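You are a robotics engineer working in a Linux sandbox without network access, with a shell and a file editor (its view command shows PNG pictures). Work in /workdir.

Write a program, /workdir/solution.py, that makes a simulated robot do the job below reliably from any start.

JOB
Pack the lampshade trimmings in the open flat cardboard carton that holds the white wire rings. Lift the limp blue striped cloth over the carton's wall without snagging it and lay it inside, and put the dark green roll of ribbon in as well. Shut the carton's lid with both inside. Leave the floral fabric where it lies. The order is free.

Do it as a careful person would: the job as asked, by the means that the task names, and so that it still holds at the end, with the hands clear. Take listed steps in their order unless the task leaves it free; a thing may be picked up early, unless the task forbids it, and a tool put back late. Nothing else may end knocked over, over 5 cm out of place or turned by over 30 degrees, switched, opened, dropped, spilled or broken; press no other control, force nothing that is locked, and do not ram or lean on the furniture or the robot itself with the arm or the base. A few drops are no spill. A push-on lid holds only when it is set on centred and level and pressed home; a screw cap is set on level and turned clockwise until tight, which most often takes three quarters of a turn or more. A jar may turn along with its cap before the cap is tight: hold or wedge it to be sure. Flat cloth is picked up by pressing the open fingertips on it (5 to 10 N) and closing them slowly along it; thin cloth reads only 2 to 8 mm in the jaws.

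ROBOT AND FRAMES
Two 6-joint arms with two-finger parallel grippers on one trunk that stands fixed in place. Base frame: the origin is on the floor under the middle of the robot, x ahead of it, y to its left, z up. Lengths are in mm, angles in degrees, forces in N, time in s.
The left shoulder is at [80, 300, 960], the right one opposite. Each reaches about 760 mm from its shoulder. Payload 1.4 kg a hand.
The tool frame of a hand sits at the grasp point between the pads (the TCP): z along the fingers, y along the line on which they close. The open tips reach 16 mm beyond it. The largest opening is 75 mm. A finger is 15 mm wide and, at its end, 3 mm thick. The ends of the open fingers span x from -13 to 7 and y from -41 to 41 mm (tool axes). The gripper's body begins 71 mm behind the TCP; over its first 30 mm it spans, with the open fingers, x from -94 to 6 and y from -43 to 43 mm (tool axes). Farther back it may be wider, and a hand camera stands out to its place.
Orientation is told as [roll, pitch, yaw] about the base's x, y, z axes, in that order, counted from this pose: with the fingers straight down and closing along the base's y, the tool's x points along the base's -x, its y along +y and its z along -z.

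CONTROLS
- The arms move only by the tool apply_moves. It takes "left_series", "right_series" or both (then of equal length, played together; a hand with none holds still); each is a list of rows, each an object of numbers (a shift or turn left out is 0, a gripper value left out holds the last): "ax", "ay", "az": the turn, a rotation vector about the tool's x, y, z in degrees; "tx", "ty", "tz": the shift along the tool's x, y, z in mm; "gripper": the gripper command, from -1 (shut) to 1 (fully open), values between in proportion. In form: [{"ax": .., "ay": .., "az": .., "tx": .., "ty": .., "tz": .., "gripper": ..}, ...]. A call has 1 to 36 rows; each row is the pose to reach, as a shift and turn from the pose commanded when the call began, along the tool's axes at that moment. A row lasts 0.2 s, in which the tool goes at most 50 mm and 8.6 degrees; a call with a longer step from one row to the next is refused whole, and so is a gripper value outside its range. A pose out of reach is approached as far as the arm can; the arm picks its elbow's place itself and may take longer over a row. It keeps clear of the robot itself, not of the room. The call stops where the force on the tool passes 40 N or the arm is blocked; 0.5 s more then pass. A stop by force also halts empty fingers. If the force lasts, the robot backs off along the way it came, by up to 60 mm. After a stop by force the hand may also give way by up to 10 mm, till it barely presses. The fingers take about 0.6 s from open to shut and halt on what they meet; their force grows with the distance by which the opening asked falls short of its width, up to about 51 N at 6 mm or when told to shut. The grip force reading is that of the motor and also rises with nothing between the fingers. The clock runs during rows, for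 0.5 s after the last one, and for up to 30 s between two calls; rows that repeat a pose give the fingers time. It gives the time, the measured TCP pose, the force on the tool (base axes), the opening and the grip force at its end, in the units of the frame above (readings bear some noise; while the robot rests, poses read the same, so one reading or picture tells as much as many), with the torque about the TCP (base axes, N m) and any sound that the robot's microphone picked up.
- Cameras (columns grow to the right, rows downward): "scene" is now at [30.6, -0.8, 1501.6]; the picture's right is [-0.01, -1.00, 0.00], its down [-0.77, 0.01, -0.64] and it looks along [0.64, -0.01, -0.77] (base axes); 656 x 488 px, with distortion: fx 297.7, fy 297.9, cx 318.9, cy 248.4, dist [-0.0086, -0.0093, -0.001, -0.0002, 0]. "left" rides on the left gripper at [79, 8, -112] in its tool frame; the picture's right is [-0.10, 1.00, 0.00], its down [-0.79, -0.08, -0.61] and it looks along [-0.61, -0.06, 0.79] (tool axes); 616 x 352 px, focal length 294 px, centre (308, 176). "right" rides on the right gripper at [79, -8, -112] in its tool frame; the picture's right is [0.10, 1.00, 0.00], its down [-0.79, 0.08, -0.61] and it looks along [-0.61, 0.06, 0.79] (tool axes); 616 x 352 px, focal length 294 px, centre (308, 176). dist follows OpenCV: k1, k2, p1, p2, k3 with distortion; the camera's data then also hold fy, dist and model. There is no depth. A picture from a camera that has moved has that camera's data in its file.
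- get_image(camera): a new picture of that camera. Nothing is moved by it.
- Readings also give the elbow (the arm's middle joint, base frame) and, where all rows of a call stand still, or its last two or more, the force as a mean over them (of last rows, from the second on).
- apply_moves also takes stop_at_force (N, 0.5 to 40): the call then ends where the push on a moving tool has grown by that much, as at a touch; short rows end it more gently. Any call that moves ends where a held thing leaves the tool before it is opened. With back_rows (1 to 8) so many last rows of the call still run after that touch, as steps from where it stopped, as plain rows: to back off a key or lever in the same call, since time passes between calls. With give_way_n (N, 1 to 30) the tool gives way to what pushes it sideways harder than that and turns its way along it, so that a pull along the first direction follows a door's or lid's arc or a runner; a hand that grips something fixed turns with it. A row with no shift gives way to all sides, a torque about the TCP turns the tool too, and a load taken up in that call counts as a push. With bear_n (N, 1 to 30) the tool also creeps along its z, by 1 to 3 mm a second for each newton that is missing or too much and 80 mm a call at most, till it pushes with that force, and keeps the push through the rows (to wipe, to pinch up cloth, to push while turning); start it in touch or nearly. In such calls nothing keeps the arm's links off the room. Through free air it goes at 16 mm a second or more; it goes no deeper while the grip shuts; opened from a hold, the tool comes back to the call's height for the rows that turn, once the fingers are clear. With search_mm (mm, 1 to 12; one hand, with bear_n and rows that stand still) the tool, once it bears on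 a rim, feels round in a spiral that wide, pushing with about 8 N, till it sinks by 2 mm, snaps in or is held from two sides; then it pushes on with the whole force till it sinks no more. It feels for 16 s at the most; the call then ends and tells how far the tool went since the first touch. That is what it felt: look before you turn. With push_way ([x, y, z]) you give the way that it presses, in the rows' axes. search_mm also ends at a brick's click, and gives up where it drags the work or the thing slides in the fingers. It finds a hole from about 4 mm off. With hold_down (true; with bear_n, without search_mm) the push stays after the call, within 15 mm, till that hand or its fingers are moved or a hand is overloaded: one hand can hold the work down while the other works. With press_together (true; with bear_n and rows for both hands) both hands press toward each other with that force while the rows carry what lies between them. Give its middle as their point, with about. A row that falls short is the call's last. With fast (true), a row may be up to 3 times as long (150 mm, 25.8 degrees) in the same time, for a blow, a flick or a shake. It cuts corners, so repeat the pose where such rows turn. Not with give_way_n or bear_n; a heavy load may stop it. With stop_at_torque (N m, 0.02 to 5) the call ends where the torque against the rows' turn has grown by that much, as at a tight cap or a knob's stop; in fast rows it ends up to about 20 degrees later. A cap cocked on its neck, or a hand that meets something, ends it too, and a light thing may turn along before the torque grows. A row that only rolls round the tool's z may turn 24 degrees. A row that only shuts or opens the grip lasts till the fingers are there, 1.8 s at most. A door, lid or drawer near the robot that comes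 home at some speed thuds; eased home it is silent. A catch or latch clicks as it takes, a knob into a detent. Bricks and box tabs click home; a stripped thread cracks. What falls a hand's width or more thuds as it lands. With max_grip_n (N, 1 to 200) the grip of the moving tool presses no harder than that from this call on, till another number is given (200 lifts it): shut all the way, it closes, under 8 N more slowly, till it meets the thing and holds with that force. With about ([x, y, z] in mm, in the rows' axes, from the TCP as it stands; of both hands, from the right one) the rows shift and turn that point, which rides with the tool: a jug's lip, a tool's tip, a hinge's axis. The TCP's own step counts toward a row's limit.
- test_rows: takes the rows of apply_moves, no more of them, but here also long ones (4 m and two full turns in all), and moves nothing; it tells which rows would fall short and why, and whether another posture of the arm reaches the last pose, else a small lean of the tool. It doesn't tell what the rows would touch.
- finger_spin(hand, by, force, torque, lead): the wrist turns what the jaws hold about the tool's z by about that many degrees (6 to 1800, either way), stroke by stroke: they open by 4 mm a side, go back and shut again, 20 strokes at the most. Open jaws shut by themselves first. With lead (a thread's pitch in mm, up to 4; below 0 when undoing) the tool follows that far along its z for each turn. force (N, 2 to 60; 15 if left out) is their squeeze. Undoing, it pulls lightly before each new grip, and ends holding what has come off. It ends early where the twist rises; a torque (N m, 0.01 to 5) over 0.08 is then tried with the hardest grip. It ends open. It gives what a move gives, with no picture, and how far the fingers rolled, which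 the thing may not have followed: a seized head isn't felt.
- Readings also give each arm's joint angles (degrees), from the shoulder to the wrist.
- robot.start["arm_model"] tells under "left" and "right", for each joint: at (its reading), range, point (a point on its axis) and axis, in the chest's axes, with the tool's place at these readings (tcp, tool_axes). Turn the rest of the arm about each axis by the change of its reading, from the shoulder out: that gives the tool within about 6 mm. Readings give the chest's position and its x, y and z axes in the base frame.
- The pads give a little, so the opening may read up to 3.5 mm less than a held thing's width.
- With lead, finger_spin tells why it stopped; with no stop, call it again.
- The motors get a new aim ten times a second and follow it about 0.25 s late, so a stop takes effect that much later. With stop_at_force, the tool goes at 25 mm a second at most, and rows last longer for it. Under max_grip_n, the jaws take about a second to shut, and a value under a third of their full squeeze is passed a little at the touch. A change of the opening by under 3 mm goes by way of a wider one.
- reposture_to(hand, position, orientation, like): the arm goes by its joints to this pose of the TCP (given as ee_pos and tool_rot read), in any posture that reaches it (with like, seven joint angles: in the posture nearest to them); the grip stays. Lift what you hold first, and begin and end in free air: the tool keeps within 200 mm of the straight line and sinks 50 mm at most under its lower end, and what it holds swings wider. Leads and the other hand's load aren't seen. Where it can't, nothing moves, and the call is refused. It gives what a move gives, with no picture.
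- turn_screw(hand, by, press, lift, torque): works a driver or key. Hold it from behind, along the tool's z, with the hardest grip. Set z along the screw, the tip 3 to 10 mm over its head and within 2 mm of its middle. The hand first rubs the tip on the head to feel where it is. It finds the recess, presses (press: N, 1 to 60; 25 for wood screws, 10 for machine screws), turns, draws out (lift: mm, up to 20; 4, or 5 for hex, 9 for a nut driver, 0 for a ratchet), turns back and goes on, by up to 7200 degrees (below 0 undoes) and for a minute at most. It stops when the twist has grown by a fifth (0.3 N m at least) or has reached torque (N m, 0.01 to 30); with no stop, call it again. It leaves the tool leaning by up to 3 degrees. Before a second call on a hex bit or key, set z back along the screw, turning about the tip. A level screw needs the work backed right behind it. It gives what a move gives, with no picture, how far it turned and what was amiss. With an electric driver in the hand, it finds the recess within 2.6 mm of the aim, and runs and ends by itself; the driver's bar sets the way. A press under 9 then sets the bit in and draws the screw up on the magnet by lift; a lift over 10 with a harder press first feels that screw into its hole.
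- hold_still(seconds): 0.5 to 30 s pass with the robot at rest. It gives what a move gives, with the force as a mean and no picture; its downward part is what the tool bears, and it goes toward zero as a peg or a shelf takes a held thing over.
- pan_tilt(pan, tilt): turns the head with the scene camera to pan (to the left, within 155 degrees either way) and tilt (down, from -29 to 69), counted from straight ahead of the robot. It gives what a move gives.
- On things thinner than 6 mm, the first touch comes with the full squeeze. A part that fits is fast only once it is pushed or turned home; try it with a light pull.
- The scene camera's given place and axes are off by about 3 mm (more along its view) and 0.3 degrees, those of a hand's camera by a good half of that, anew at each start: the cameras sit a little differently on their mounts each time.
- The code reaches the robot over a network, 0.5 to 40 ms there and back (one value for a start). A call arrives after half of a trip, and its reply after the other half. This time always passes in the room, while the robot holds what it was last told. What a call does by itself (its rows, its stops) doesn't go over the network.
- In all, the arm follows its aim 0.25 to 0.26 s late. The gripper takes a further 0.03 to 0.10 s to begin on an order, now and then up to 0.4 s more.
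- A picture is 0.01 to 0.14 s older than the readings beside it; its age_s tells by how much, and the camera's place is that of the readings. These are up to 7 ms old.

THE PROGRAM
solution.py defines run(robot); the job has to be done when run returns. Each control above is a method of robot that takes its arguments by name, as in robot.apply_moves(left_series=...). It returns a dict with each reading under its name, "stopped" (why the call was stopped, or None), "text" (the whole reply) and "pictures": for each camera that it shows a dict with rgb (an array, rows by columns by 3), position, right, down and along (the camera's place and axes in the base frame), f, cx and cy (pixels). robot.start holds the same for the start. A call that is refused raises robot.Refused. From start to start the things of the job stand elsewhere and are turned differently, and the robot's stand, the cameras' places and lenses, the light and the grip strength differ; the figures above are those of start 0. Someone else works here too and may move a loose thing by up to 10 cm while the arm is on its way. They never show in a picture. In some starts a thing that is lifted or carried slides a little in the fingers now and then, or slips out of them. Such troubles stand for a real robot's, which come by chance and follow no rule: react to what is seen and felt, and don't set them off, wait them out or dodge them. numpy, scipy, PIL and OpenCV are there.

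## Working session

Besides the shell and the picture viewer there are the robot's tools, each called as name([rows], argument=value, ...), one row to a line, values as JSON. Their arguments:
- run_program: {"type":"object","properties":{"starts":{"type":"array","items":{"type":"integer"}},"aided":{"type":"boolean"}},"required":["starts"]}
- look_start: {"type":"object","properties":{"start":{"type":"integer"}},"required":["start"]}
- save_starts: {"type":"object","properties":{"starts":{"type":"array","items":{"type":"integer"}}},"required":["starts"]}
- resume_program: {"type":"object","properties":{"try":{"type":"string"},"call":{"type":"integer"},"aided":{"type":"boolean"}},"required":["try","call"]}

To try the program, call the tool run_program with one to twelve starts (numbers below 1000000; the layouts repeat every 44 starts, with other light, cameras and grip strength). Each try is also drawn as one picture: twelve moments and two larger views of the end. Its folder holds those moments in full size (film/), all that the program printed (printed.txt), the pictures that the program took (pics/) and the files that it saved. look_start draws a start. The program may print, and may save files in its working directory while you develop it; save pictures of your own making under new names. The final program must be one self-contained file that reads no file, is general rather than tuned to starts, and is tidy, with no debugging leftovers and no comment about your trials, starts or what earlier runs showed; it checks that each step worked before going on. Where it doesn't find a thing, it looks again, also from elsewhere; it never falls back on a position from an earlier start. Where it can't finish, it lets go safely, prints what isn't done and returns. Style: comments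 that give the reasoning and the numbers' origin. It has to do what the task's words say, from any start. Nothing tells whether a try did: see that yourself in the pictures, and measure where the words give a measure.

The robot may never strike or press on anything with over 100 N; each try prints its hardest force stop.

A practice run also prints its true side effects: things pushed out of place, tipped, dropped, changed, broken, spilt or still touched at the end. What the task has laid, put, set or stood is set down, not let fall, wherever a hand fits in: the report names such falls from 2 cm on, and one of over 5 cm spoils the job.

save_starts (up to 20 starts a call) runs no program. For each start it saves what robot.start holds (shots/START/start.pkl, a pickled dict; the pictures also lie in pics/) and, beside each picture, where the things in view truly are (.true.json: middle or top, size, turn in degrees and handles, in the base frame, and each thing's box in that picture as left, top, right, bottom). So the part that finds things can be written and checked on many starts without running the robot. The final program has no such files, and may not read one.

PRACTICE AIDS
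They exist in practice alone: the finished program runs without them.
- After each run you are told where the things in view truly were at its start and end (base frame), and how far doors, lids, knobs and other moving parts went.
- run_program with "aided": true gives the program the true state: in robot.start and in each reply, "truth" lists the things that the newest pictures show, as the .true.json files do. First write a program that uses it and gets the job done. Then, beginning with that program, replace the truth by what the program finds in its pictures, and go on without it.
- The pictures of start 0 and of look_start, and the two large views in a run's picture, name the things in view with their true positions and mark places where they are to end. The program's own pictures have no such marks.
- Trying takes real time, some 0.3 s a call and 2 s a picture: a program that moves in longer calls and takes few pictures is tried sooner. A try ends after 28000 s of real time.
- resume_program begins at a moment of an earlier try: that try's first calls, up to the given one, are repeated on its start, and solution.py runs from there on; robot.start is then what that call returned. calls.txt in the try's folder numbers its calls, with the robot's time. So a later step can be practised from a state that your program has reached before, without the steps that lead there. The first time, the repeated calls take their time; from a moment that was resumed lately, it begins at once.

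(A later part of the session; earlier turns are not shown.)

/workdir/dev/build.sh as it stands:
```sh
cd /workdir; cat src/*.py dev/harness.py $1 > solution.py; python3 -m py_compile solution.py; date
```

```bash
cd /workdir && cat src/d_plan.py src/e_move.py; cat dev/harness.py dev/drop.py
```

```text
# ---------------------------------------------------------------- planning

CLUTTER_Z = 875.0    # the iron, the tallest thing near the work, is 115 mm high


def box_distance(coordinates, low, high):
    """From points, given as one array for each coordinate, to a box; negative inside it."""
    beyond = np.array([np.maximum(a - c, c - b) for c, a, b in zip(coordinates, low, high)])
    return np.sqrt((np.maximum(beyond, 0) ** 2).sum(0)) + np.minimum(beyond.max(0), 0)


@dataclass(frozen=True)
class Room:
    """What the arms keep clear of."""
    carton: Carton
    walls: tuple          # (outward direction, distance) pairs
    sweep: float = 0.0    # after a push, the lid may be up to this much lower than last seen

    def distance(self, hand, points, lid=None):
        """From points to the carton's walls, its lid, the room's walls and the rest of the robot."""
        x, y, z = np.moveaxis(self.carton.to_own(points), -1, 0)
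        gap = np.hypot(box_distance((x, y), (-HALF_X, -HALF_Y), (HALF_X, HALF_Y)), np.maximum(z - RIM_Z, 0))
        ahead, above = HALF_Y - y, z - RIM_Z
        highest = np.radians(self.carton.lid if lid is None else lid)
        a = np.clip(np.arctan2(above, ahead), highest - np.radians(self.sweep), highest)
        in_lid = (x, ahead * np.cos(a) + above * np.sin(a), above * np.cos(a) - ahead * np.sin(a))
        # The lid counts as 10 mm thick on its inner side, where the tab stands out at its end.
        gap = np.minimum(gap, box_distance(in_lid, (-HALF_X, 0, -10), (HALF_X, LID_LENGTH, 3)))
        for box in (((-300, -PLATE_Y, 0), (PLATE_X, PLATE_Y, PLATE_Z)), PARKED_BOX[other(hand)]):
            gap = np.minimum(gap, box_distance(np.moveaxis(points, -1, 0), *box))
        for direction, distance in self.walls:
            gap = np.minimum(gap, distance - points @ direction)
        return gap


def other(hand):
    return "left" if hand == "right" else "right"


# Parked, the arms are folded near their shoulders, out of the head's view of the work.
PARKED = {"left": joints("left", vectors(260, 430, 970), attitude(33, 10))[0],
          "right": joints("right", vectors(225, -300, 960), attitude(0, 0))[0]}


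def parked_box(hand):
    centres, radii = arm_spheres(hand, PARKED[hand], FULL_OPENING)
    return (centres - radii[:, None]).min(0), (centres + radii[:, None]).max(0)


PARKED_BOX = {hand: parked_box(hand) for hand in SIDE}


def short_of(value, wanted, scale):
    return (np.maximum(wanted - value, 0) / scale) ** 2


AWKWARD = 40.0    # a way that costs this much is worth a search for a better one
UNSAFE = 100.0    # plans that cost this much are not carried out


def risk(gap, slack):
    """The cost of passing obstacles by `gap` with `slack` of reach to spare.

    The carton's place is known to about 8 mm and the hand's to as much, so 30 mm are comfortable
    and under 8 mm are not acceptable.
    """
    return (short_of(gap, 30, 5) + short_of(slack, 22, 5)
            + UNSAFE * (short_of(gap, 9, 1) + short_of(slack, 7, 1)))


def optimise(cost, low, high, size=150, rounds=14, runs=2):
    """The cheapest numbers between low and high, by the cross-entropy method, and their cost."""
    low, high = np.array(low, float), np.array(high, float)
    rng, results = np.random.default_rng(0), []
    for _ in range(runs):
        trials = rng.uniform(low, high, (4 * size, len(low)))
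        trials[0] = (low + high) / 2
        for _ in range(rounds):
            costs = cost(trials)
            best = trials[np.argsort(costs)[:size // 6]]
            spread = rng.normal(size=(size, len(best))) @ (best - best.mean(0)) / np.sqrt(len(best))
            trials = np.clip(np.vstack([best, rng.choice(best[:6], size) + 0.8 * spread]), low, high)
        results.append((best[0], costs.min()))
    return min(results, key=lambda result: result[1])


@dataclass(frozen=True)
class Thing:
    name: str
    load: tuple       # spheres (depth under the TCP, radius) that it fills while it is carried
    carry_z: float    # the TCP's height at which it passes the carton's wall with room to spare
    width: tuple      # the least and the most that the jaws read when they hold it
    release: float    # the opening that lets it go
    leans: tuple      # of the hand, worth trying for the grip


# The roll reads 63 mm, or 29 if it has fallen on its side. Gripped with the lean that a far carton
# will need, it arrives there level.
ROLL = Thing("ribbon roll", ((0, 36),), RIM_Z + 70, (20, 72), FULL_OPENING, (0, 25))
# Pinched in its middle, the cloth hangs up to 155 mm deep and stands out by some 70 mm. A stretched
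# arm stays 20 mm under its aim.
CLOTH = Thing("striped cloth", ((25, 65), (100, 55)), RIM_Z + 210, (1, 20), 50.0, (0,))


@dataclass(frozen=True)
class Stroke:
    """A run of tool poses for one hand. It begins in free air and ends at the work."""
    hand: str
    positions: np.ndarray
    axes: np.ndarray
    cost: float

    def entry(self):
        return joints(self.hand, self.positions[0], self.axes[0])[0]


def best_stroke(hand, poses, cost, low, high):
    """`poses` turns rows of numbers into runs of poses, and `cost` rates numbers and poses."""
    numbers, least = optimise(lambda x: cost(x.T, *poses(x.T[..., None])), low, high)
    positions, axes = poses(numbers[:, None])
    return Stroke(hand, positions, axes, least)


def descent(hand, bottom, top_z, swing, lean, roll, more_lean):
    """Poses straight down to `bottom`. Higher up the wrist needs more lean for the same place."""
    share = np.linspace(1, 0, 7)
    positions = bottom + UP * (share * (top_z - bottom[..., 2]))[..., None]
    axes = turn(2, bearing(hand, bottom)) @ turn(1, -more_lean * share**2) @ attitude(swing, lean, roll)
    return np.broadcast_to(positions, axes.shape[:-1]), axes


def stroke_risk(room, hand, positions, axes, opening):
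    q, slack = joints(hand, positions, axes)
    centres, radii = arm_spheres(hand, q, opening)
    gaps = room.distance(hand, centres) - radii
    heights = (centres[..., 2] - radii - MAT_Z)[..., TIP_SPHERES:]
    # The table's height is known better than the carton's place, by some 12 mm.
    return risk(np.minimum(gaps.min((-2, -1)), heights.min((-2, -1)) + 12), slack.min(-1))


def approach(positions, axes):
    """The empty hand's way to the bottom of a descent.

    It begins 125 mm up the line of the fingers and 30 mm to the camera's side, where the camera has
    the whole thing in view. The last 55 mm, from above the crumpled cloth, go straight down.
    """
    axes = np.repeat(axes[..., -1:, :, :], 5, -3)
    back = (125 * axes[..., 2] / axes[..., 2:, 2] + 30 * axes[..., 0]) * [1, 1, 0]
    share, height = np.array([[1, 0.5, 0, 0, 0], [125, 90, 55, 25, 0]])[..., None]
    return positions[..., -1:, :] + share * back + height * UP, axes


def plan_pick(room, hand, thing, place, lean=0):
    """Down onto a place with level fingertips, as near to `lean` as the reach allows."""
    def poses(x):
        return descent(hand, place + TIP * UP, thing.carry_z, x[0], x[1], 0, x[2])

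    def cost(x, *lift):
        in_and_out = [np.concatenate(both, 1) for both in zip(approach(*lift), lift)]
        return (stroke_risk(room, hand, *in_and_out, FULL_OPENING)
                + (x[0] / 40) ** 2 + ((x[1] - lean) / 14) ** 2 + (lean / 20) ** 2 + (x[2] / 30) ** 2)

    return best_stroke(hand, poses, cost, (-110, -20, 0), (110, 40, 35))


def plan_put(room, hand, thing, held_up, roll_place):
    """Down into the carton. `held_up` is what was upright in the thing, in the tool's axes.

    The roll goes in level and toward a corner, which leaves the middle to the cloth.
    """
    def poses(x):
        return descent(hand, room.carton.to_base(vectors(*x[:3])), thing.carry_z, *x[3:])

    def cost(x, positions, axes):
        total = stroke_risk(room, hand, positions, axes, thing.release) + (x[6] / 30) ** 2
        to_walls = np.array([HALF_X - np.abs(x[0]), HALF_Y - np.abs(x[1])])
        finger_slope = np.degrees(np.arcsin(axes[:, -1, 2, 1]))
        if thing is ROLL:
            tipped = np.degrees(np.arccos(np.clip(axes[:, -1, 2] @ held_up, -1, 1)))
            return (total + (tipped / 8) ** 2 + (finger_slope / 8) ** 2 + (x[4] / 40) ** 2
                    + short_of(to_walls - ROLL_RADIUS, 28, 4).sum(0) + short_of(np.hypot(x[0], x[1]), 90, 25)
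                    + ((x[3] + x[5]) / 90) ** 2)
        if roll_place is not None:
            apart = np.linalg.norm((positions[:, -1] - roll_place)[:, :2], axis=-1)
            total = total + short_of(apart, 100, 20)
        return (total + short_of(to_walls, 120, 12).sum(0) + ((x[2] - lowest) / 10) ** 2
                + (x[4] / 25) ** 2 + (finger_slope / 25) ** 2 + ((x[3] + x[5]) / 90) ** 2)

    lowest = FLOOR_Z + (TIP if thing is ROLL else 32)
    highest = lowest + (1 if thing is ROLL else 25)
    return best_stroke(hand, poses, cost, (-85, -95, lowest, -120, 0, -150, 0), (85, 95, highest, 120, 60, 150, 35))


def share_hidden(carton, place, eyes):
    """How much of the 100 mm round a place the carton hides from each eye, at half its height."""
    ring = carton.to_own(vectors(*(place[:2] + np.vstack([circle(100, 12), circle(40, 8)])).T, RIM_Z - 35))
    return hidden_by_carton(ring, carton.to_own(eyes)[..., None, :], carton.lid).mean(-1)


def plan_look(room, hand, place):
    """A pose in which the hand's camera looks down on a place, past the fingers and the lid."""
    sight = turn(1, -23)[:, 2]    # midway between the picture's top edge and the shut fingers

    def poses(x):
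        axes = attitude(bearing(hand, place) + x[0], x[1], x[2])
        return place - axes @ HAND_CAMERA - x[3][..., None] * (axes @ sight), axes

    def cost(x, positions, axes):
        hidden = share_hidden(room.carton, place, (positions + axes @ HAND_CAMERA)[:, 0])
        return (stroke_risk(room, hand, positions, axes, 0) + short_of(positions[:, 0, 2], CLUTTER_Z + 45, 5)
                + 30 * hidden + 20 * (1 + axes[:, 0, 2] @ sight) + ((x[3] - 430) / 50) ** 2)

    return best_stroke(hand, poses, cost, (-90, -25, -60, 300), (90, 40, 60, 480))


def plan_draw(room, hand, direction):
    """Shut fingertips into the carton, from where they can draw it in a direction by its wall.

    They go ahead of its centre of mass, which the open lid brings 30 mm toward the hinge, so that
    it does not turn. Also gives the way that they have to go from there till they meet the wall.
    """
    def poses(x):
        bottom = room.carton.to_base([0, 30, RIM_Z - 35 + TIP]) + x[0][..., None] * direction
        return descent(hand, bottom, CLUTTER_Z + 45, *x[1:])

    def cost(x, positions, axes):
        return (stroke_risk(room, hand, positions, axes, 0) + ((x[0] - 85) / 20) ** 2
                + (x[2] / 15) ** 2 + ((x[1] + x[3]) / 90) ** 2 + (x[4] / 30) ** 2)

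    stroke = best_stroke(hand, poses, cost, (0, -120, 0, -150, 0), (90, 120, 50, 150, 35))
    centres, radii = arm_spheres(hand, joints(hand, stroke.positions[-1], stroke.axes[-1])[0], 0)
    gaps = room.distance(hand, centres + np.arange(200)[:, None, None] * direction) - radii
    return stroke, (gaps.min(1) < 0).argmax()


def plan_lid_push(room, hand, end):
    """The shut fingertips follow the lid's outer face along its arc, down to the angle `end`.

    The crease yields to under 1 N at 200 mm from the hinge; much nearer to it the light carton would
    slide instead. Pressing home stays well inside the walls, as the carton may overhang the table.
    """
    carton, home = room.carton, end == 0
    share = np.linspace(0, 1, 11)
    angles = carton.lid + 20 + share * (end - carton.lid - 20)
    # While the lid swings it does no harm if the fingers' sides lead the tips by some degrees.
    lids = np.where(angles > carton.lid + 15, carton.lid, np.minimum(angles, carton.lid) - (3 if home else 10))
    pushing = TIP_SPHERES if home else 2 * len(FINGER)

    def poses(x):
        tips = carton.to_base(on_lid(x[0], x[1], angles, 4))
        swing, lean, roll = x[2:5] + x[5:] * share
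        axes = attitude(bearing(hand, tips) + swing, lean, roll)
        return tips - TIP * axes[..., 2], axes

    def cost(x, positions, axes):
        q, slack = joints(hand, positions, axes)
        centres, radii = arm_spheres(hand, q, 0)
        gaps = room.distance(hand, centres, lids[:, None]) - radii
        gaps[:, 1:, :pushing] = np.inf
        over_clutter = np.maximum(centres[..., 2] - CLUTTER_Z, carton.depth_inside(centres) + 100) - radii
        return (risk(np.minimum(gaps, over_clutter).min((1, 2)), slack.min(1))
                + (x[0] / 50) ** 2 + ((x[1] - 205) / 20) ** 2 + (x[2] / 50) ** 2
                + (x[3] / (30 if home else 80)) ** 2 + (x[4] / 90) ** 2 + ((x[5:] / 50) ** 2).sum(0))

    side, far = (65, 215) if home else (95, 240)
    return best_stroke(hand, poses, cost, (-side, 140, -70, 0, -120, -60, -50, -40),
                       (side, far, 70, 100, 120, 60, 50, 40))


def plan_route(room, hand, start, goal, opening, load=()):
    """Joint angles along a smooth way from start to goal that keeps clear, or None.

    The way is a cubic curve, and the search moves its two inner control points.
    """
    def curve(bends, count):
        t = np.linspace(0, 1, count)[:, None]
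        return (start + t * (goal - start)
                + 3 * t * (1 - t) * ((1 - t) * bends[..., None, :6] + t * bends[..., None, 6:]))

    def gaps(q):
        centres, radii = arm_spheres(hand, q, opening)
        # Ways begin and end 30 mm over the clutter, which is enough: its height is well known.
        gap = (np.minimum(room.distance(hand, centres), centres[..., 2] - CLUTTER_Z + 20) - radii).min(-1)
        for depth, radius in load:
            centre = tool_pose(hand, q)[0] - depth * UP
            gap = np.minimum(gap, np.minimum(room.distance(hand, centre), centre[..., 2] - RIM_Z + 20) - radius)
        return gap

    def cost(bends):
        q = curve(bends, 20)
        # Near a straight elbow or a wrist at right angles, small tool steps need large joint steps.
        slack = np.minimum(q - JOINT_LOW - [0, 0, 25, 0, 10, 0], JOINT_HIGH - [0, 0, 0, 0, 10, 0] - q).min(-1)
        gap, height = gaps(q)[:, 1:-1], tool_pose(hand, q)[0][..., 2]
        # A load stays low, so that it does not fall far if it slips.
        climb = (height.max(1) - height[:, 0]) * bool(load)
        return (short_of(gap, 40, 8).mean(1) + short_of(gap.min(1), 30, 5) + short_of(slack, 3, 0.5).sum(1)
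                + (bends ** 2).sum(1) / 60 ** 2 + climb / 50)

    ends = min(gaps(start), gaps(goal))
    bends = np.zeros(12)
    if gaps(curve(bends, 80)).min() < min(ends - 1, 40):
        bends, _ = optimise(cost, [-90] * 12, [90] * 12, size=100, rounds=18)
    way = curve(bends, 80)
    return way if gaps(way).min() > min(ends - 5, 8) else None


# ---------------------------------------------------------------- moving

class Trouble(Exception):
    """A step did not work. The robot withdraws, looks again and begins it anew."""


class Arm:
    """One arm. Rows count from the pose last commanded, so that pose (`aim`) is kept here."""

    def __init__(self, robot, hand):
        self.robot, self.hand = robot, hand
        self.read(robot.start)
        self.reset_aim()
        self.stroke = None    # the one that the hand is in, and has to leave the way it came
        self.clicked = False

    def read(self, reply):
        self.position = np.array(reply[f"{self.hand}_ee_pos"], float)
        rotation = Rotation.from_euler("xyz", reply[f"{self.hand}_tool_rot"], degrees=True)
        self.axes = rotation.as_matrix() @ FINGERS_DOWN
        self.joints = np.delete(np.array(reply[f"{self.hand}_joint angles"], float), 2)
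        self.opening = reply[f"{self.hand}_width"]

    def reset_aim(self):
        """Take the pose read for the one commanded. In free air they differ by 4 mm, in touch by 10."""
        self.aim, self.aim_axes = self.position, self.axes

    def play(self, poses):
        """One row for each (position, axes, opening or None), at most 36 to a call."""
        for first in range(0, len(poses), 36):
            rows = []
            for position, axes, opening in poses[first:first + 36]:
                shift = (position - self.aim) @ self.aim_axes
                spin = Rotation.from_matrix(self.aim_axes.T @ axes).as_rotvec(degrees=True)
                rows.append(dict(zip(("tx", "ty", "tz", "ax", "ay", "az"), map(float, (*shift, *spin)))))
                if opening is not None:
                    rows[-1]["gripper"] = float(2 * opening / FULL_OPENING - 1)
            reply = self.robot.apply_moves(**{f"{self.hand}_series": rows})
            self.read(reply)
            self.clicked |= "click" in reply["text"]
            self.aim, self.aim_axes = position, axes
            # A press leaves the hand up to 45 mm off its aim. A stop commands the pose reached.
            if reply["stopped"] or np.linalg.norm(self.position - self.aim) > 60:
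                self.reset_aim()
                raise Trouble(reply["stopped"] or f"the {self.hand} hand has not got there")

    def follow(self, positions, axes, pace=40.0, opening=None):
        """Along poses at up to `pace` mm a row, easing in and out so that a load does not swing.

        A degree counts as 5.2 mm, which keeps a row's turn under its limit of 8.6 degrees.
        """
        positions = np.vstack([self.aim, positions])
        turns = Rotation.from_matrix([self.aim_axes, *axes])
        steps = np.maximum(np.linalg.norm(np.diff(positions, axis=0), axis=1),
                           5.2 * np.degrees((turns[:-1].inv() * turns[1:]).magnitude()))
        gone = np.append(0, np.cumsum(steps + 1e-6))
        count = int(np.ceil(gone[-1] / pace))
        speeds = np.ones(1) if count == 1 else np.array([0.5, *np.ones(count - 1), 0.5])
        marks = np.minimum(np.cumsum(speeds) / speeds.sum(), 1) * gone[-1]
        places = np.column_stack([np.interp(marks, gone, c) for c in positions.T])
        self.play([(*pose, opening) for pose in zip(places, Slerp(gone, turns)(marks).as_matrix())])

    def shift(self, by, pace=20.0, opening=None):
        self.follow([self.aim + by], [self.aim_axes], pace, opening)

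    def withdraw(self):
        """Back along the stroke to its beginning in free air."""
        if self.stroke is not None:
            positions, axes = self.stroke.positions, self.stroke.axes
            behind = max(np.linalg.norm(positions - self.position, axis=1).argmin() - 1, 0)
            self.follow(positions[behind::-1], axes[behind::-1], 22)
            self.stroke = None

    def set_opening(self, *openings):
        self.play([(self.aim, self.aim_axes, opening) for opening in openings])

    def settle_at(self, target, tolerance):
        """Friction leaves the soft arm some mm off its aim: aim off by as much the other way."""
        for _ in range(3):
            error = target - self.position
            if np.abs(error * [1, 1, 0.4]).max() < tolerance:
                break
            self.shift(error)

    def lag(self):
        return self.position[2] - self.aim[2]

    def lower_to_touch(self, lowest, step=5.0):
        """Down in steps till the hand stalls twice running, or has fallen three more steps behind.

        The force reading is swamped by friction, but the arm is a spring of about 0.3 to 0.8 N a mm,
        so a step that it does not follow presses with a few newtons only. Friction alone also stalls
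        it where it reverses, but never holds it two steps above its aim.
        """
        stalls, most = 0, max(self.lag(), step) + 3 * step
        while self.position[2] > lowest and self.lag() < (most if stalls < 2 else 2 * step):
            before = self.position[2]
            self.shift(-step * UP)
            stalls = stalls + 1 if before - self.position[2] < 0.45 * step else 0




# ================= development harness =================
import pickle as _pk, time as _tm, sys as _sys
_run = run
_LOG = []
def _fmt(v):
    if isinstance(v, Stroke): return f'{v.hand} cost {v.cost:.1f} end {v.positions[-1].round()} lean {np.degrees(np.arccos(-v.axes[-1][2,2])):.0f} q {joints(v.hand, v.positions[-1], v.axes[-1])[0].round()}'
    if isinstance(v, Carton): return f'carton {v.x:.0f} {v.y:.0f} yaw {(v.yaw+180)%360-180:.1f} lid {v.lid:.1f}'
    if isinstance(v, np.ndarray): return str(v.round(1).tolist()) if v.size <= 12 else f'{v.shape} mean {v.reshape(-1, v.shape[-1]).mean(0).round()}' if v.ndim == 2 and v.shape[1] < 8 else str(v.shape)
    if isinstance(v, tuple): return ', '.join(map(_fmt, v))
    if isinstance(v, (float, np.floating)): return f'{v:.2f}'
    return str(v)
def _wrap(name):
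    f = globals()[name]
    def g(*a, **k):
        t = _tm.process_time(); r = f(*a, **k)
        if name != 'plan_route' or r is None: _LOG.append(f'      {name}: {_fmt(r)} ({_tm.process_time() - t:.1f}s)')
        return r
    globals()[name] = g
for _n in [n for n in list(globals()) if n.startswith(('find_', 'plan_', 'fit_', 'judge_'))]: _wrap(_n)
_print = print
def print(*a):
    _LOG.append('PRINT ' + ' '.join(map(str, a))); _print(*a)
class _Proxy:
    def __init__(s, robot):
        s._r = robot; s.start = robot.start; s.Refused = robot.Refused; s.n = 0; s.last = robot.start; s.views = []; s.tr = ''
    def __getattr__(s, name):
        def call(**k):
            s.n += 1
            fr = _sys._getframe(1); who = []
            while fr and len(who) < 5: who.append(fr.f_code.co_name); fr = fr.f_back
            who = '<'.join([w for w in who if w not in ('play', 'follow')][:2])
            try: r = getattr(s._r, name)(**k)
            except s.Refused as e:
                _LOG.append(f'{s.n} REFUSED {name} {e}'); raise
            if name == 'get_image':
                s.views.append((s.n, k['camera'], who, {a: b for a, b in s.last.items() if a.startswith(('left', 'right'))}, r.get('truth')))
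                _LOG.append(f'{s.n} image {k["camera"]} {who}')
            else:
                s.last = r
                h = 'left' if 'left_series' in k or k.get('hand') == 'left' else 'right'
                extra = [l for l in r['text'].split('\n') if not l.startswith(('left', 'right', 'chest', 'head', 'clock'))]
                _LOG.append(f"{s.n} t={r['clock']:.1f} {who} {h[0]} {r[h+'_ee_pos']} F{r[h+'_force']} w {r[h+'_width']} g {r[h+'_grasp_force']} {r['stopped'] or ''} {extra or ''}")
            if r.get('truth'):
                T = {x['name']: x for x in r['truth']}
                tr = '; '.join(f"{n.split()[-1]} " + (str(T[n]['now']) if 'now' in T[n] else f"{[int(c) for c in T[n]['centre']]} {T[n].get('tilt', T[n].get('top_z'))} {min([p[2] for p in T[n].get('own_corners', []) + T[n].get('corners', [])], default='')}") for n in ('ribbon roll', 'striped rag', 'ring carton', 'ring carton lid') if n in T)
                if tr != s.tr: _LOG.append('         TRUE ' + tr); s.tr = tr
            return r
        return call
def run(robot):
    p = _Proxy(robot)
    try: _run(p)
    finally:
        open('log.txt', 'w').write('\n'.join(_LOG) + '\n'); _pk.dump(p.views, open('views.pkl', 'wb'))

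# fault injection (development only): open the fingers part of the way through the first carry of each thing
_travel = Job.travel
_done = set()
def _t(self, arm, goal, opening=None):
    if self.held and self.held[0].name not in _done:
        _done.add(self.held[0].name)
        arm.withdraw()
        way = plan_route(self.room, arm.hand, joints(arm.hand, arm.aim, arm.aim_axes)[0], goal, arm.opening, self.held[0].load)
        P, A = tool_pose(arm.hand, way)
        d = self.room.carton.depth_inside(P)
        want = np.random.default_rng(int(abs(arm.position.sum()) * 10)).uniform(-45, 15)
        k = max(int((d > want).argmax()), 2)
        arm.follow(P[:k], A[:k], 30)
        _LOG.append(f'INJECT drop at depth {d[k]:.0f}')
        arm.set_opening(75, 75, 75); arm.set_opening(0)
        raise Trouble('injected slip')
    _travel(self, arm, goal, opening)
Job.travel = _t
```

```bash
cd /workdir && cat src/f_job.py
```

```text
# ---------------------------------------------------------------- the job

HEAD_POSES = ((0, 54), (-20, 48), (15, 62))     # pan and tilt; the first shows all that the hands reach
WORK_MIDDLE, WORK_REACH = (450, 0), 450         # middle and half width of all that the hands reach
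HIDING_PLACES = ((0, 0), (0, 240), (-230, 0), (230, 0), (0, -240))    # in and round the carton, in its axes
ROUNDS = 10                                     # of looking and acting, for each step


class Job:
    """Each step looks first and tells whether it is done; if not, it acts and is called again."""

    def __init__(self, robot):
        self.robot = robot
        self.arms = {hand: Arm(robot, hand) for hand in SIDE}
        self.head_poses = cycle(HEAD_POSES)
        self.head_place = np.array(robot.start["pictures"]["scene"]["position"], float)
        self.room = self.sill = None
        self.hiding_places = cycle(HIDING_PLACES)
        self.expected = {}       # where each thing was last seen or let go
        self.missed_at = None    # where a hand's camera last missed a thing
        self.roll_place = None   # once it has been seen in the carton
        self.held = None         # the thing and the stroke that picked it
        self.draws = self.presses = 0

    # Looking

    def head_view(self):
        view = View(self.robot.get_image(camera="scene")["pictures"]["scene"])
        view.cover(grid((-60, PLATE_X), (-PLATE_Y, PLATE_Y), (PLATE_Z,)))
        for arm in self.arms.values():
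            for centre, radius in zip(*arm_spheres(arm.hand, arm.joints, arm.opening)):
                view.cover_sphere(centre, radius + 6)
        return view

    def hand_view(self, arm):
        view = View(self.robot.get_image(camera=arm.hand)["pictures"][arm.hand])
        finger = np.vstack([grid((-15, 9), (-2, 5), (TIP + 2,)), grid((-94, 8), (-2, 38), (-71,))])
        finger += [0, arm.opening / 2, 0]
        for part in (finger, finger * [1, -1, 1], grid((-96, 8), (-60, 60), (-68, -100))):
            view.cover(arm.position + part @ arm.axes.T)
        return view

    def turn_head(self):
        pan, tilt = next(self.head_poses)
        self.robot.pan_tilt(pan=pan, tilt=tilt)

    def survey(self):
        """Find the carton. The table stands in a corner, so its far sides stand for the walls."""
        self.turn_head()
        view = self.head_view()
        table = find_table(view)
        carton = table and fit_carton(view, carton_places(table), LID_OPEN)
        if not carton:
            raise Trouble("the carton is not in sight")
        corners, walls = carton.to_base(grid((-HALF_X, HALF_X), (-HALF_Y, HALF_Y), (0,))), []
        for side, distance in zip(*table):
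            if side[0] < 0.3:
                continue
            if sill := find_sill(view, side, distance):
                self.sill = sill
            walls.append((side, sill.corner @ side if sill else max(distance + 20, (corners @ side).max() + 10)))
        self.room = Room(carton, tuple(walls))
        return True

    def see_carton_again(self):
        """The carton within 120 mm of where it was, or None if an arm hides over half of it."""
        view, last, shifts = self.head_view(), self.room.carton, range(-120, 121, 15)
        pose = np.array([[last.x, last.y, last.yaw]])
        if look_up(view, view.free, carton_faces(last.lid), pose)[0].mean() < 0.5:
            return None
        return fit_carton(view, pose + grid(shifts, shifts, range(-36, 37, 6)), last.lid - self.room.sweep, last)

    def update_carton(self):
        carton = self.see_carton_again()
        if not carton:
            self.turn_head()
            raise Trouble("the carton is no longer in sight")
        self.room = Room(carton, self.room.walls)

    def carton_has_moved(self):
        """A glance while an arm is on its way, since someone may shift the carton meanwhile."""
        seen = self.see_carton_again()
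        if not seen or self.room.carton.is_near([seen.x, seen.y, seen.yaw]):
            return False
        self.room = Room(seen, self.room.walls)
        return True

    def hand_views(self, place):
        """Views of a place from each hand, taken as they are needed."""
        for look in sorted((plan_look(self.room, hand, place) for hand in SIDE), key=lambda s: s.cost):
            if look.cost < UNSAFE:
                arm = self.enter(look)
                view = self.hand_view(arm)
                self.park(arm)
                yield view

    def spot(self, thing, view):
        """Where to grip a thing, on the surface under it, and whether all of it is in the carton."""
        carton = self.room.carton
        if thing is ROLL:
            place = find_roll(view, vectors(*WORK_MIDDLE, MAT_Z + ROLL_HEIGHT), WORK_REACH)
            inside = place is not None and carton.depth_inside(place) > ROLL_RADIUS / 2
        else:
            place, inside = judge_cloth(view, carton, find_cloth(view, vectors(*WORK_MIDDLE, CLOTH_Z), WORK_REACH))
        if place is None:
            return None
        self.expected[thing] = vectors(*place[:2], FLOOR_Z if carton.depth_inside(place) > 0 else MAT_Z)
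        return self.expected[thing], inside

    def locate(self, thing):
        """Spot a thing from the head or, where the carton hides it, from a hand."""
        carton, found = self.room.carton, self.spot(thing, self.head_view())
        if found and (thing is ROLL or share_hidden(carton, found[0], self.head_place) < 0.3):
            return found
        place = self.expected.pop(thing, None)
        for view in self.hand_views(carton.to_base([*next(self.hiding_places), MAT_Z]) if place is None else place):
            if better := self.spot(thing, view):
                return better
        if not found:
            self.turn_head()
            raise Trouble(f"the {thing.name} is not in sight")
        return found

    def miss(self, thing):
        """A thing that the hand's camera misses has probably been moved, so the head looks again.

        If the head then finds it in the same place, the head is believed.
        """
        place = self.expected[thing]
        if self.missed_at is None or np.linalg.norm(place - self.missed_at) > 15:
            self.missed_at = place
            raise Trouble(f"the {thing.name} is no longer where it was")

    # Getting about

    def draw_back(self):
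        """All the things stand ahead, so straight back is the one way that is free unseen."""
        for arm in self.arms.values():
            if not self.is_parked(arm):
                position, axes = tool_pose(arm.hand, PARKED[arm.hand])
                arm.set_opening(0)
                arm.follow([vectors(240, arm.position[1], 935), position], [arm.axes, axes])
        return True

    def travel(self, arm, goal, opening=None):
        arm.withdraw()
        load = self.held[0].load if self.held else ()
        start = joints(arm.hand, arm.aim, arm.aim_axes)[0]
        way = plan_route(self.room, arm.hand, start, goal, max(arm.opening, opening or 0), load)
        if way is None:
            raise Trouble(f"the {arm.hand} arm finds no free way")
        arm.follow(*tool_pose(arm.hand, way), 30 if load else 42, opening)

    def enter(self, stroke, opening=None):
        """Bring a stroke's arm to where it begins."""
        if stroke.cost >= UNSAFE:
            raise Trouble("no hand has room or reach for it")
        arm = self.arms[stroke.hand]
        self.travel(arm, stroke.entry(), opening)
        arm.stroke = stroke
        return arm

    def is_parked(self, arm):
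        return np.linalg.norm(arm.aim - tool_pose(arm.hand, PARKED[arm.hand])[0]) < 1

    def park(self, arm):
        """Friction leaves the folded arm under 10 mm off; more shows that `aim` has gone astray."""
        for _ in range(2):
            if not self.is_parked(arm):
                self.travel(arm, PARKED[arm.hand], 0)
            if np.linalg.norm(arm.position - arm.aim) > 10:
                arm.reset_aim()

    # Picking up and putting down

    def grip_roll(self, arm):
        """The open jaws leave 6 mm on either side of the roll, so the hand's camera aims them."""
        top = expected = arm.stroke.positions[-1] + (ROLL_HEIGHT - TIP) * UP
        for _ in range(4):
            view = self.hand_view(arm)
            seen = find_roll(view, top, 100, step=1, least=0.12)    # its size is not known well from so near
            seen = None if seen is None else fit_core(view, seen)
            if seen is not None and np.linalg.norm((seen - expected)[:2]) < 30:
                top = seen
            else:
                self.miss(ROLL)
            off = (top - arm.position) * [1, 1, 0]
            if abs(off @ arm.axes[:, 1]) < 1.5 and np.linalg.norm(off) < 5:
                break
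            arm.settle_at(top + (TIP + 12) * UP, 1.2)
        arm.lower_to_touch(TABLE_Z + TIP - 8)
        if arm.position[2] > top[2] + TIP - ROLL_HEIGHT / 2:
            raise Trouble("a finger has come down on the roll")
        arm.shift(10 * UP)    # only unloads the fingertips, so that they slide when they shut
        arm.set_opening(0)

    def grip_cloth(self, arm):
        """Press the open fingertips on the cloth's middle and shut them slowly along it."""
        way = arm.stroke
        pinch = vectors(*arm.position[:2], CLOTH_Z)
        places = find_cloth(self.hand_view(arm), pinch, 130)
        # Pinched at its edge, the cloth would hang too low: it has to reach out on all sides.
        if places is None or ((places - pinch)[:, :2] @ circle(1, 16).T).max(0).min() < 12:
            self.miss(CLOTH)
        arm.follow(way.positions[3:], way.axes[3:], 18)
        arm.lower_to_touch(TABLE_Z + TIP - 8)
        try:
            arm.set_opening(55, 35, 15, 0)
        except Trouble:    # a fold that springs from the jaws stops the call, but more are gathered
            arm.set_opening(0)

    def check_grip(self, arm, thing):
        if not thing.width[0] < arm.opening < thing.width[1]:
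            raise Trouble(f"the {thing.name} is not in the {arm.hand} hand")

    def pick_up(self, thing, pick):
        arm = self.enter(Stroke(pick.hand, *approach(pick.positions, pick.axes), pick.cost), FULL_OPENING)
        arm.follow(arm.stroke.positions[:3], arm.stroke.axes[:3], 25)
        (self.grip_roll if thing is ROLL else self.grip_cloth)(arm)
        arm.stroke, self.held = pick, (thing, pick)
        self.check_grip(arm, thing)
        width = arm.opening
        arm.withdraw()
        self.check_grip(arm, thing)
        # The pads settle by about 1 mm. The jaws close more where the roll slides toward their tips.
        if thing is ROLL and arm.opening < width - 2.5:
            raise Trouble("the roll is sliding out of the fingers")
        if thing is CLOTH and find_hang(self.head_view(), arm.position) > 200:
            raise Trouble("the cloth hangs too low to clear the wall")

    def set_down(self, arm, thing):
        """Down the arm's stroke till the thing rests, and open."""
        way = arm.stroke
        if thing is ROLL:
            arm.follow(way.positions[1:] + 10 * UP, way.axes[1:], 18)
            arm.lower_to_touch(TABLE_Z + TIP - 8)
            arm.shift(10 * UP)
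        else:
            arm.follow(way.positions, way.axes, 18)
        if arm.position[2] > way.positions[-1, 2] + 40:
            raise Trouble(f"the {thing.name} has met something on its way down")
        self.release(arm)

    def release(self, arm):
        (thing, _), self.held = self.held, None
        self.expected[thing] = vectors(*arm.position[:2], MAT_Z)
        arm.set_opening(thing.release)

    def plan_put_after(self, thing, pick):
        return plan_put(self.room, pick.hand, thing, pick.axes[-1][2], self.roll_place)

    def choose_strokes(self, thing, place):
        """The best stroke to pick a thing up and the one to put it down, or None.

        Where only one hand reaches the thing and the lid is in its way, that hand lays it on a bare
        spot of the mat for the other one.
        """
        picks = [plan_pick(self.room, hand, thing, place, lean) for hand in SIDE for lean in thing.leans]
        pairs = [(pick, self.plan_put_after(thing, pick)) for pick in picks if pick.cost < UNSAFE]
        ways = [(pick.cost + put.cost, pick, put) for pick, put in pairs if put.cost < UNSAFE]
        if pairs and all(cost > AWKWARD for cost, _, _ in ways):
            pick = min(picks, key=lambda stroke: stroke.cost)
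            spots = find_bare_mat(self.head_view(), place)
            for spot in spots[np.linalg.norm(spots - foot(other(pick.hand)), axis=1).argsort()[:8]]:
                lay = plan_pick(self.room, pick.hand, thing, spot, lean=np.degrees(np.arccos(-pick.axes[-1][2, 2])))
                take = plan_pick(self.room, other(pick.hand), thing, spot)
                if max(lay.cost, take.cost) < UNSAFE and (put := self.plan_put_after(thing, take)).cost < UNSAFE:
                    ways.append((pick.cost + lay.cost + take.cost + put.cost + AWKWARD / 2, pick, lay))
        return min(ways, key=lambda way: way[0])[1:] if ways else None

    def pack(self, thing):
        self.update_carton()
        place, inside = self.locate(thing)
        if inside:
            if thing is ROLL:
                self.roll_place = place
            return True
        carton, strokes = self.room.carton, self.choose_strokes(thing, place)
        if not strokes:
            if carton.lid < 92 or carton.to_own(place)[1] < HALF_Y:
                raise Trouble(f"no hand can bring the {thing.name} to the carton")
            self.push_lid(86)    # it leans out over the thing; upright, it leaves room on both its sides
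            return False
        pick, put = strokes
        self.pick_up(thing, pick)
        arm = self.enter(self.plan_put_after(thing, pick) if self.carton_has_moved() else put)
        if self.carton_has_moved():
            self.enter(self.plan_put_after(thing, pick))
        self.check_grip(arm, thing)
        self.set_down(arm, thing)
        self.park(arm)
        return False

    # The lid

    def clear_sill(self):
        """If the lid would catch on the window sill, draw the carton a little way onto the table.

        Hand and wall may be 15 mm off, and the carton must not end 50 mm out of place, so a draw
        is short; each further one reaches 5 mm farther, as the one before has fallen short.
        """
        self.update_carton()
        clearance = self.sill.clearance(self.room.carton) if self.sill else np.inf
        if clearance > 5 or self.draws == 5:
            return True
        stroke, idle = min((plan_draw(self.room, hand, -self.sill.outward) for hand in SIDE),
                           key=lambda plan: plan[0].cost)
        pull = -self.sill.outward * (idle + min(13 - clearance, 20) + 5 * self.draws)
        self.draws += 1
        arm = self.enter(stroke, 0)
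        arm.follow(stroke.positions, stroke.axes, 18)
        arm.shift(pull, 8)
        arm.shift(-pull)
        self.park(arm)
        return False

    def push_lid(self, end):
        push = min((plan_lid_push(self.room, hand, end) for hand in SIDE), key=lambda stroke: stroke.cost)
        arm = self.enter(push, 0)
        if self.carton_has_moved():
            raise Trouble("the carton has been moved")
        self.room = replace(self.room, sweep=self.room.carton.lid - end)
        arm.clicked = False
        arm.follow(push.positions, push.axes, 16)
        if end == 0 and not arm.clicked:
            arm.lower_to_touch(RIM_Z - 15)
            self.presses += 1
        self.park(arm)

    def shut_lid(self):
        """First over the top from behind, then home from above: one attitude cannot do both."""
        self.update_carton()
        lid = self.room.carton.lid
        # The tab holds the lid 4 degrees ajar until it clicks in, which the head cannot tell apart.
        if lid < 10 and any(arm.clicked for arm in self.arms.values()):
            return True
        if lid < 10 and self.presses >= 3:    # each may slide the carton by 10 mm
            print("The lid is down, but its tab was not heard to click.")
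            return True
        self.push_lid(40 if lid > 60 else 0)
        return False

    # When a step fails

    def recover(self):
        """Put what is held back where it came from, and park the arms."""
        if self.held:
            thing, pick = self.held
            arm = self.arms[pick.hand]
            if arm.opening > thing.width[0]:
                self.set_down(self.enter(pick), thing)
            else:
                self.release(arm)
        if self.room:
            for arm in self.arms.values():
                self.park(arm)

    def carry_out(self, step):
        for _ in range(ROUNDS):
            try:
                self.recover()
                if step():
                    return True
            except (Trouble, self.robot.Refused) as trouble:
                print(f"Trying again: {trouble}")
        return False

    def let_go(self):
        """End with empty hands: if the way back is barred, set the load down right where it is."""
        with suppress(Trouble, self.robot.Refused):
            self.recover()
        if self.held:
            arm = self.arms[self.held[1].hand]
            with suppress(Trouble, self.robot.Refused):
                arm.lower_to_touch(TABLE_Z + TIP)
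                self.release(arm)
                arm.shift(80 * UP)


def run(robot):
    job = Job(robot)
    steps = [("draw the arms back", job.draw_back),
             ("find the carton", job.survey),
             ("put the ribbon roll in", lambda: job.pack(ROLL)),
             ("lay the striped cloth in", lambda: job.pack(CLOTH)),
             ("make room for the lid", job.clear_sill),
             ("shut the lid", job.shut_lid)]
    for number, (_, step) in enumerate(steps):
        if not job.carry_out(step):
            job.let_go()
            print("Not done: " + ", ".join(name for name, _ in steps[number:]))
            return
    print("The roll and the cloth are in the carton, and its lid is shut.")
```

```bash
cd /workdir && sh dev/build.sh dev/drop.py && ls; ls -d tries/* runs/* 2>/dev/null | tail -5; cat dev/lg.sh dev/sum.py
```

```text
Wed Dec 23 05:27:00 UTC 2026
__pycache__
dev
pics
runs
shots
solution.py
src
start0
runs/018_start47
runs/018_start58
runs/018_start59
runs/018_start63
runs/018_start87
grep -v -E "image|lower_to_touch|settle_at|draw_back" /workdir/runs/$1/log.txt | sed -E 's/ F\[[^]]*\]//; s/ q \[[^]]*\]//; s/ \([0-9.]+s\)//; s/\.[0-9]([],])/\1/g; s/^ +/ /; s/  +/ /g' | cut -c1-${2:-170}
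import sys,glob,re
for r in sorted(glob.glob('/workdir/runs/'+sys.argv[1])):
    L=open(r+'/log.txt').read().split('\n')
    pr=[l[6:].replace('Trying again: ','')[:60] for l in L if l.startswith('PRINT') and 'The roll and' not in l]
    roll=[m.group(1) for l in L if (m:=re.search(r'TRUE roll (\[.*?\] \d+)',l))]
    cart=[eval(m.group(1)) for l in L if 'TRUE' in l and (m:=re.search(r'carton (\[.*?\])',l))]
    hang=[m.group(1) for l in L if (m:=re.search(r'find_hang: (-?\d+)',l))]
    low=[int(m.group(2)) for l in L if (m:=re.search(r'rag \[-?\d+, -?\d+, (\d+)\] [\d.]+ (\d+)',l)) and int(m.group(1))>900]
    print(r.split('_start')[1],'roll',roll[-1:],'carton moved',[a-b for a,b in zip(cart[-1],cart[0])][:2] if cart else '','draws',sum('shift<clear_sill' in l for l in L)//2,'looks',sum('<hand_views' in l for l in L if 'image' in l),'hang',hang,'low',min(low,default=''),'click',sum('click' in l for l in L),pr)
```

run_program(starts=[47,58,87,63], aided=true)

```text
start 47: the program ran to its end; ended at 195 s after 107 calls; force stops 0; side effects: green braid was dropped, not set down; ribbon roll was let fall 12 cm into its place; picture: runs/019_start47/film.png
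truly, at the start (base frame, mm): ribbon roll middle [327.0, 64.0, 786.0], turned -153.0 degrees; ring carton middle [516.0, -49.0, 798.0], turned -45.0 degrees; striped rag middle [413.0, 204.0, 788.0], its own corners [[357.0, 187.0, 773.0], [363.0, 160.0, 798.0], [472.0, 116.0, 782.0], [369.0, 216.0, 782.0]], 27% lying open; ring carton lid middle [638.0, 73.0, 972.0], turned to 105.0 degrees (shut 0.0, open 120.0); iron rest middle [495.0, 368.0, 779.0], turned 135.0 degrees; wool pressing mat middle [276.0, 347.0, 766.0], turned -45.0 degrees; floral fabric piece middle [180.0, 387.0, 773.0], its own corners [[-43.0, 411.0, 772.0], [207.0, 186.0, 772.0], [381.0, 357.0, 780.0], [133.0, 581.0, 772.0]], 100% lying open; iron dial middle [699.0, 192.0, 807.0], turned to 0.0 degrees (shut 0.0, open 240.0); craft iron middle [688.0, 204.0, 817.0], turned 132.0 degrees; wire ring middle [511.0, -47.0, 765.0], turned 135.0 degrees; wire ring middle [522.0, -52.0, 768.0], turned 175.0 degrees; small spray bottle middle [629.0, 601.0, 872.0], turned -25.0 degrees
truly, at the end (base frame, mm): ribbon roll middle [401.0, -41.0, 798.0], turned -179.0 degrees; ring carton middle [517.0, -50.0, 798.0], turned -45.0 degrees; striped rag middle [496.0, -80.0, 784.0], its own corners [[447.0, -24.0, 773.0], [447.0, -64.0, 771.0], [454.0, -123.0, 765.0], [536.0, -26.0, 782.0]], 25% lying open; ring carton lid middle [513.0, -54.0, 838.0], turned to -0.0 degrees (shut 0.0, open 120.0); floral fabric piece middle [180.0, 387.0, 773.0], its own corners [[-43.0, 411.0, 772.0], [208.0, 186.0, 772.0], [381.0, 357.0, 780.0], [133.0, 581.0, 772.0]], 100% lying open; wool pressing mat middle [276.0, 347.0, 766.0], turned -45.0 degrees; iron rest middle [495.0, 368.0, 779.0], turned 135.0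 degrees; small spray bottle trigger middle [602.0, 614.0, 940.0], turned to -0.0 degrees (shut 0.0, open 20.0); small spray bottle middle [629.0, 601.0, 872.0], turned -25.0 degrees; wire ring middle [511.0, -48.0, 765.0], turned 135.0 degrees; wire ring middle [520.0, -51.0, 768.0], turned 176.0 degrees
truly, parts that move: ring carton lid turns from 0 (shut) to 120 (open) degrees: 105 at the start, -0 to 105.3 on the way, -0 at the end; iron dial turns from 0 (shut) to 240 (open) degrees: 0 at the start, 0 to 0 on the way, 0 at the end; small spray bottle trigger turns from 0 (shut) to 20 (open) degrees: -0 at the start, -0 to -0 on the way, -0 at the end
Trying again: injected slip
Trying again: injected slip
Trying again: the cloth hangs too low to clear the wall
The roll and the cloth are in the carton, and its lid is shut.

start 58: the program ran to its end; ended at 247 s after 159 calls; force stops 0; side effects: green braid was dropped, not set down; ribbon roll was let fall 10 cm into its place; picture: runs/019_start58/film.png
truly, at the start (base frame, mm): ribbon roll middle [399.0, 46.0, 786.0], turned 145.0 degrees; ring carton middle [569.0, -85.0, 798.0], turned 126.0 degrees; striped rag middle [483.0, 204.0, 788.0], its own corners [[428.0, 187.0, 773.0], [434.0, 160.0, 798.0], [543.0, 116.0, 782.0], [440.0, 216.0, 782.0]], 27% lying open; ring carton lid middle [429.0, -187.0, 972.0], turned to 105.1 degrees (shut 0.0, open 120.0); wool pressing mat middle [346.0, 347.0, 766.0], turned -45.0 degrees; floral fabric piece middle [250.0, 387.0, 773.0], its own corners [[28.0, 411.0, 772.0], [278.0, 186.0, 772.0], [451.0, 357.0, 780.0], [203.0, 581.0, 772.0]], 100% lying open; iron rest middle [566.0, 368.0, 779.0], turned 135.0 degrees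; wire ring middle [561.0, -80.0, 768.0], turned -12.0 degrees; wire ring middle [574.0, -88.0, 765.0], turned -54.0 degrees; iron dial middle [771.0, 191.0, 807.0], turned to 0.0 degrees (shut 0.0, open 240.0); craft iron middle [760.0, 203.0, 817.0], turned 132.0 degrees; small spray bottle middle [700.0, 601.0, 872.0], turned -25.0 degrees
truly, at the end (base frame, mm): ribbon roll middle [440.0, 30.0, 786.0], turned -60.0 degrees; ring carton middle [569.0, -85.0, 798.0], turned 126.0 degrees; striped rag middle [483.0, 204.0, 789.0], its own corners [[428.0, 187.0, 773.0], [434.0, 160.0, 798.0], [543.0, 116.0, 782.0], [440.0, 216.0, 782.0]], 27% lying open; ring carton lid middle [429.0, -187.0, 972.0], turned to 105.1 degrees (shut 0.0, open 120.0); floral fabric piece middle [250.0, 387.0, 773.0], its own corners [[28.0, 411.0, 773.0], [278.0, 186.0, 773.0], [451.0, 357.0, 780.0], [203.0, 581.0, 773.0]], 100% lying open; wool pressing mat middle [346.0, 346.0, 766.0], turned -45.0 degrees; iron rest middle [566.0, 368.0, 779.0], turned 135.0 degrees; wire ring middle [561.0, -80.0, 768.0], turned -12.0 degrees
truly, parts that move: ring carton lid turns from 0 (shut) to 120 (open) degrees: 105.1 at the start, 105.1 to 105.1 on the way, 105.1 at the end; iron dial turns from 0 (shut) to 240 (open) degrees: 0 at the start, 0 to 0 on the way, 0 at the end
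Trying again: injected slip
Trying again: the ribbon roll is no longer where it was
Trying again: a finger has come down on the roll
Trying again: a finger has come down on the roll
Trying again: a finger has come down on the roll
Trying again: a finger has come down on the roll
Trying again: a finger has come down on the roll
Trying again: a finger has come down on the roll
Trying again: a finger has come down on the roll
Trying again: a finger has come down on the roll
Not done: put the ribbon roll in, lay the striped cloth in, make room for the lid, shut the lid

start 87: the program ran to its end; ended at 214 s after 132 calls; force stops 0; side effects: flat carton tipped; wire ring tipped; wire ring tipped; flat carton was pushed out of place; picture: runs/019_start87/film.png
truly, at the start (base frame, mm): ribbon roll middle [320.0, 132.0, 786.0], turned -86.0 degrees; ring carton middle [629.0, -52.0, 798.0], turned 137.0 degrees; striped rag middle [483.0, 204.0, 788.0], its own corners [[428.0, 187.0, 773.0], [434.0, 160.0, 798.0], [543.0, 116.0, 782.0], [440.0, 216.0, 782.0]], 27% lying open; ring carton lid middle [511.0, -178.0, 972.0], turned to 105.1 degrees (shut 0.0, open 120.0); wool pressing mat middle [346.0, 347.0, 766.0], turned -45.0 degrees; floral fabric piece middle [250.0, 387.0, 773.0], its own corners [[28.0, 411.0, 772.0], [278.0, 186.0, 772.0], [451.0, 357.0, 780.0], [203.0, 581.0, 772.0]], 100% lying open; iron rest middle [566.0, 368.0, 779.0], turned 135.0 degrees; wire ring middle [620.0, -48.0, 768.0], turned -1.0 degrees; wire ring middle [634.0, -54.0, 765.0], turned -43.0 degrees; iron dial middle [769.0, 192.0, 807.0], turned to 0.0 degrees (shut 0.0, open 240.0); craft iron middle [758.0, 204.0, 817.0], turned 132.0 degrees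; small spray bottle trigger middle [672.0, 614.0, 940.0], turned to -0.0 degrees (shut 0.0, open 20.0); small spray bottle middle [700.0, 601.0, 872.0], turned -25.0 degrees
truly, at the end (base frame, mm): ribbon roll middle [638.0, -74.0, 802.0], turned -56.0 degrees; ring carton middle [667.0, -28.0, 898.0], turned 91.0 degrees; striped rag middle [613.0, 105.0, 812.0], its own corners [[632.0, 108.0, 761.0], [564.0, 63.0, 796.0], [621.0, 70.0, 803.0], [598.0, 156.0, 761.0]], 19% lying open; ring carton lid middle [434.0, -33.0, 783.0], turned to 119.5 degrees (shut 0.0, open 120.0); floral fabric piece middle [250.0, 387.0, 773.0], its own corners [[28.0, 411.0, 772.0], [278.0, 186.0, 772.0], [452.0, 357.0, 780.0], [203.0, 581.0, 772.0]], 100% lying open; wool pressing mat middle [346.0, 347.0, 766.0], turned -45.0 degrees; iron rest middle [566.0, 368.0, 779.0], turned 135.0 degrees; small spray bottle trigger middle [672.0, 614.0, 940.0], turned to -0.0 degrees (shut 0.0, open 20.0)
truly, parts that move: ring carton lid turns from 0 (shut) to 120 (open) degrees: 105.1 at the start, 105.1 to 119.5 on the way, 119.5 at the end; iron dial turns from 0 (shut) to 240 (open) degrees: 0 at the start, 0 to 0 on the way, 0 at the end; small spray bottle trigger turns from 0 (shut) to 20 (open) degrees: -0 at the start, -0 to -0 on the way, -0 at the end
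Trying again: injected slip
Trying again: injected slip
Trying again: no hand can bring the striped cloth to the carton
Trying again: no hand can bring the striped cloth to the carton
Trying again: the left hand has not got there
Trying again: the left hand has not got there
Trying again: the striped cloth has met something on its way down
Trying again: the striped cloth has met something on its way down
Trying again: no hand can bring the striped cloth to the carton
Trying again: no hand can bring the striped cloth to the carton
Trying again: no hand can bring the striped cloth to the carton
Not done: lay the striped cloth in, make room for the lid, shut the lid

start 63: the program ran to its end; ended at 232 s after 136 calls; force stops 0; side effects: none; picture: runs/019_start63/film.png
truly, at the start (base frame, mm): ribbon roll middle [223.0, 120.0, 786.0], turned -108.0 degrees; ring carton middle [554.0, 9.0, 798.0], turned -51.0 degrees; striped rag middle [377.0, 240.0, 788.0], its own corners [[322.0, 222.0, 773.0], [328.0, 195.0, 798.0], [437.0, 151.0, 782.0], [334.0, 251.0, 782.0]], 27% lying open; ring carton lid middle [688.0, 118.0, 972.0], turned to 105.1 degrees (shut 0.0, open 120.0); iron rest middle [460.0, 403.0, 779.0], turned 135.0 degrees; wool pressing mat middle [240.0, 382.0, 766.0], turned -45.0 degrees; iron dial middle [663.0, 227.0, 807.0], turned to 0.0 degrees (shut 0.0, open 240.0); craft iron middle [652.0, 240.0, 817.0], turned 132.0 degrees; floral fabric piece middle [144.0, 422.0, 773.0], its own corners [[-78.0, 447.0, 772.0], [172.0, 221.0, 772.0], [345.0, 392.0, 780.0], [97.0, 617.0, 772.0]], 100% lying open; wire ring middle [548.0, 12.0, 765.0], turned 129.0 degrees; wire ring middle [562.0, 4.0, 768.0], turned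 171.0 degrees; small spray bottle middle [594.0, 636.0, 872.0], turned -25.0 degrees
truly, at the end (base frame, mm): ring carton middle [555.0, 9.0, 798.0], turned -51.0 degrees; striped rag middle [586.0, 45.0, 786.0], its own corners [[578.0, 23.0, 764.0], [603.0, 25.0, 768.0], [654.0, 75.0, 764.0], [541.0, -7.0, 773.0]], 28% lying open; ring carton lid middle [551.0, 5.0, 838.0], turned to -0.0 degrees (shut 0.0, open 120.0); wool pressing mat middle [240.0, 382.0, 766.0], turned -45.0 degrees; floral fabric piece middle [144.0, 423.0, 773.0], its own corners [[-79.0, 447.0, 772.0], [172.0, 222.0, 772.0], [345.0, 392.0, 780.0], [97.0, 617.0, 772.0]], 100% lying open; iron rest middle [459.0, 403.0, 779.0], turned 135.0 degrees; small spray bottle trigger middle [566.0, 649.0, 940.0], turned to -0.0 degrees (shut 0.0, open 20.0); small spray bottle middle [594.0, 636.0, 872.0], turned -25.0 degrees
truly, parts that move: ring carton lid turns from 0 (shut) to 120 (open) degrees: 105.1 at the start, -0 to 108.1 on the way, -0 at the end; iron dial turns from 0 (shut) to 240 (open) degrees: 0 at the start, 0 to 0 on the way, 0 at the end; small spray bottle trigger turns from 0 (shut) to 20 (open) degrees: -0 at the start, -0 to -0 on the way, -0 at the end
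Trying again: injected slip
Trying again: injected slip
The roll and the cloth are in the carton, and its lid is shut.
```

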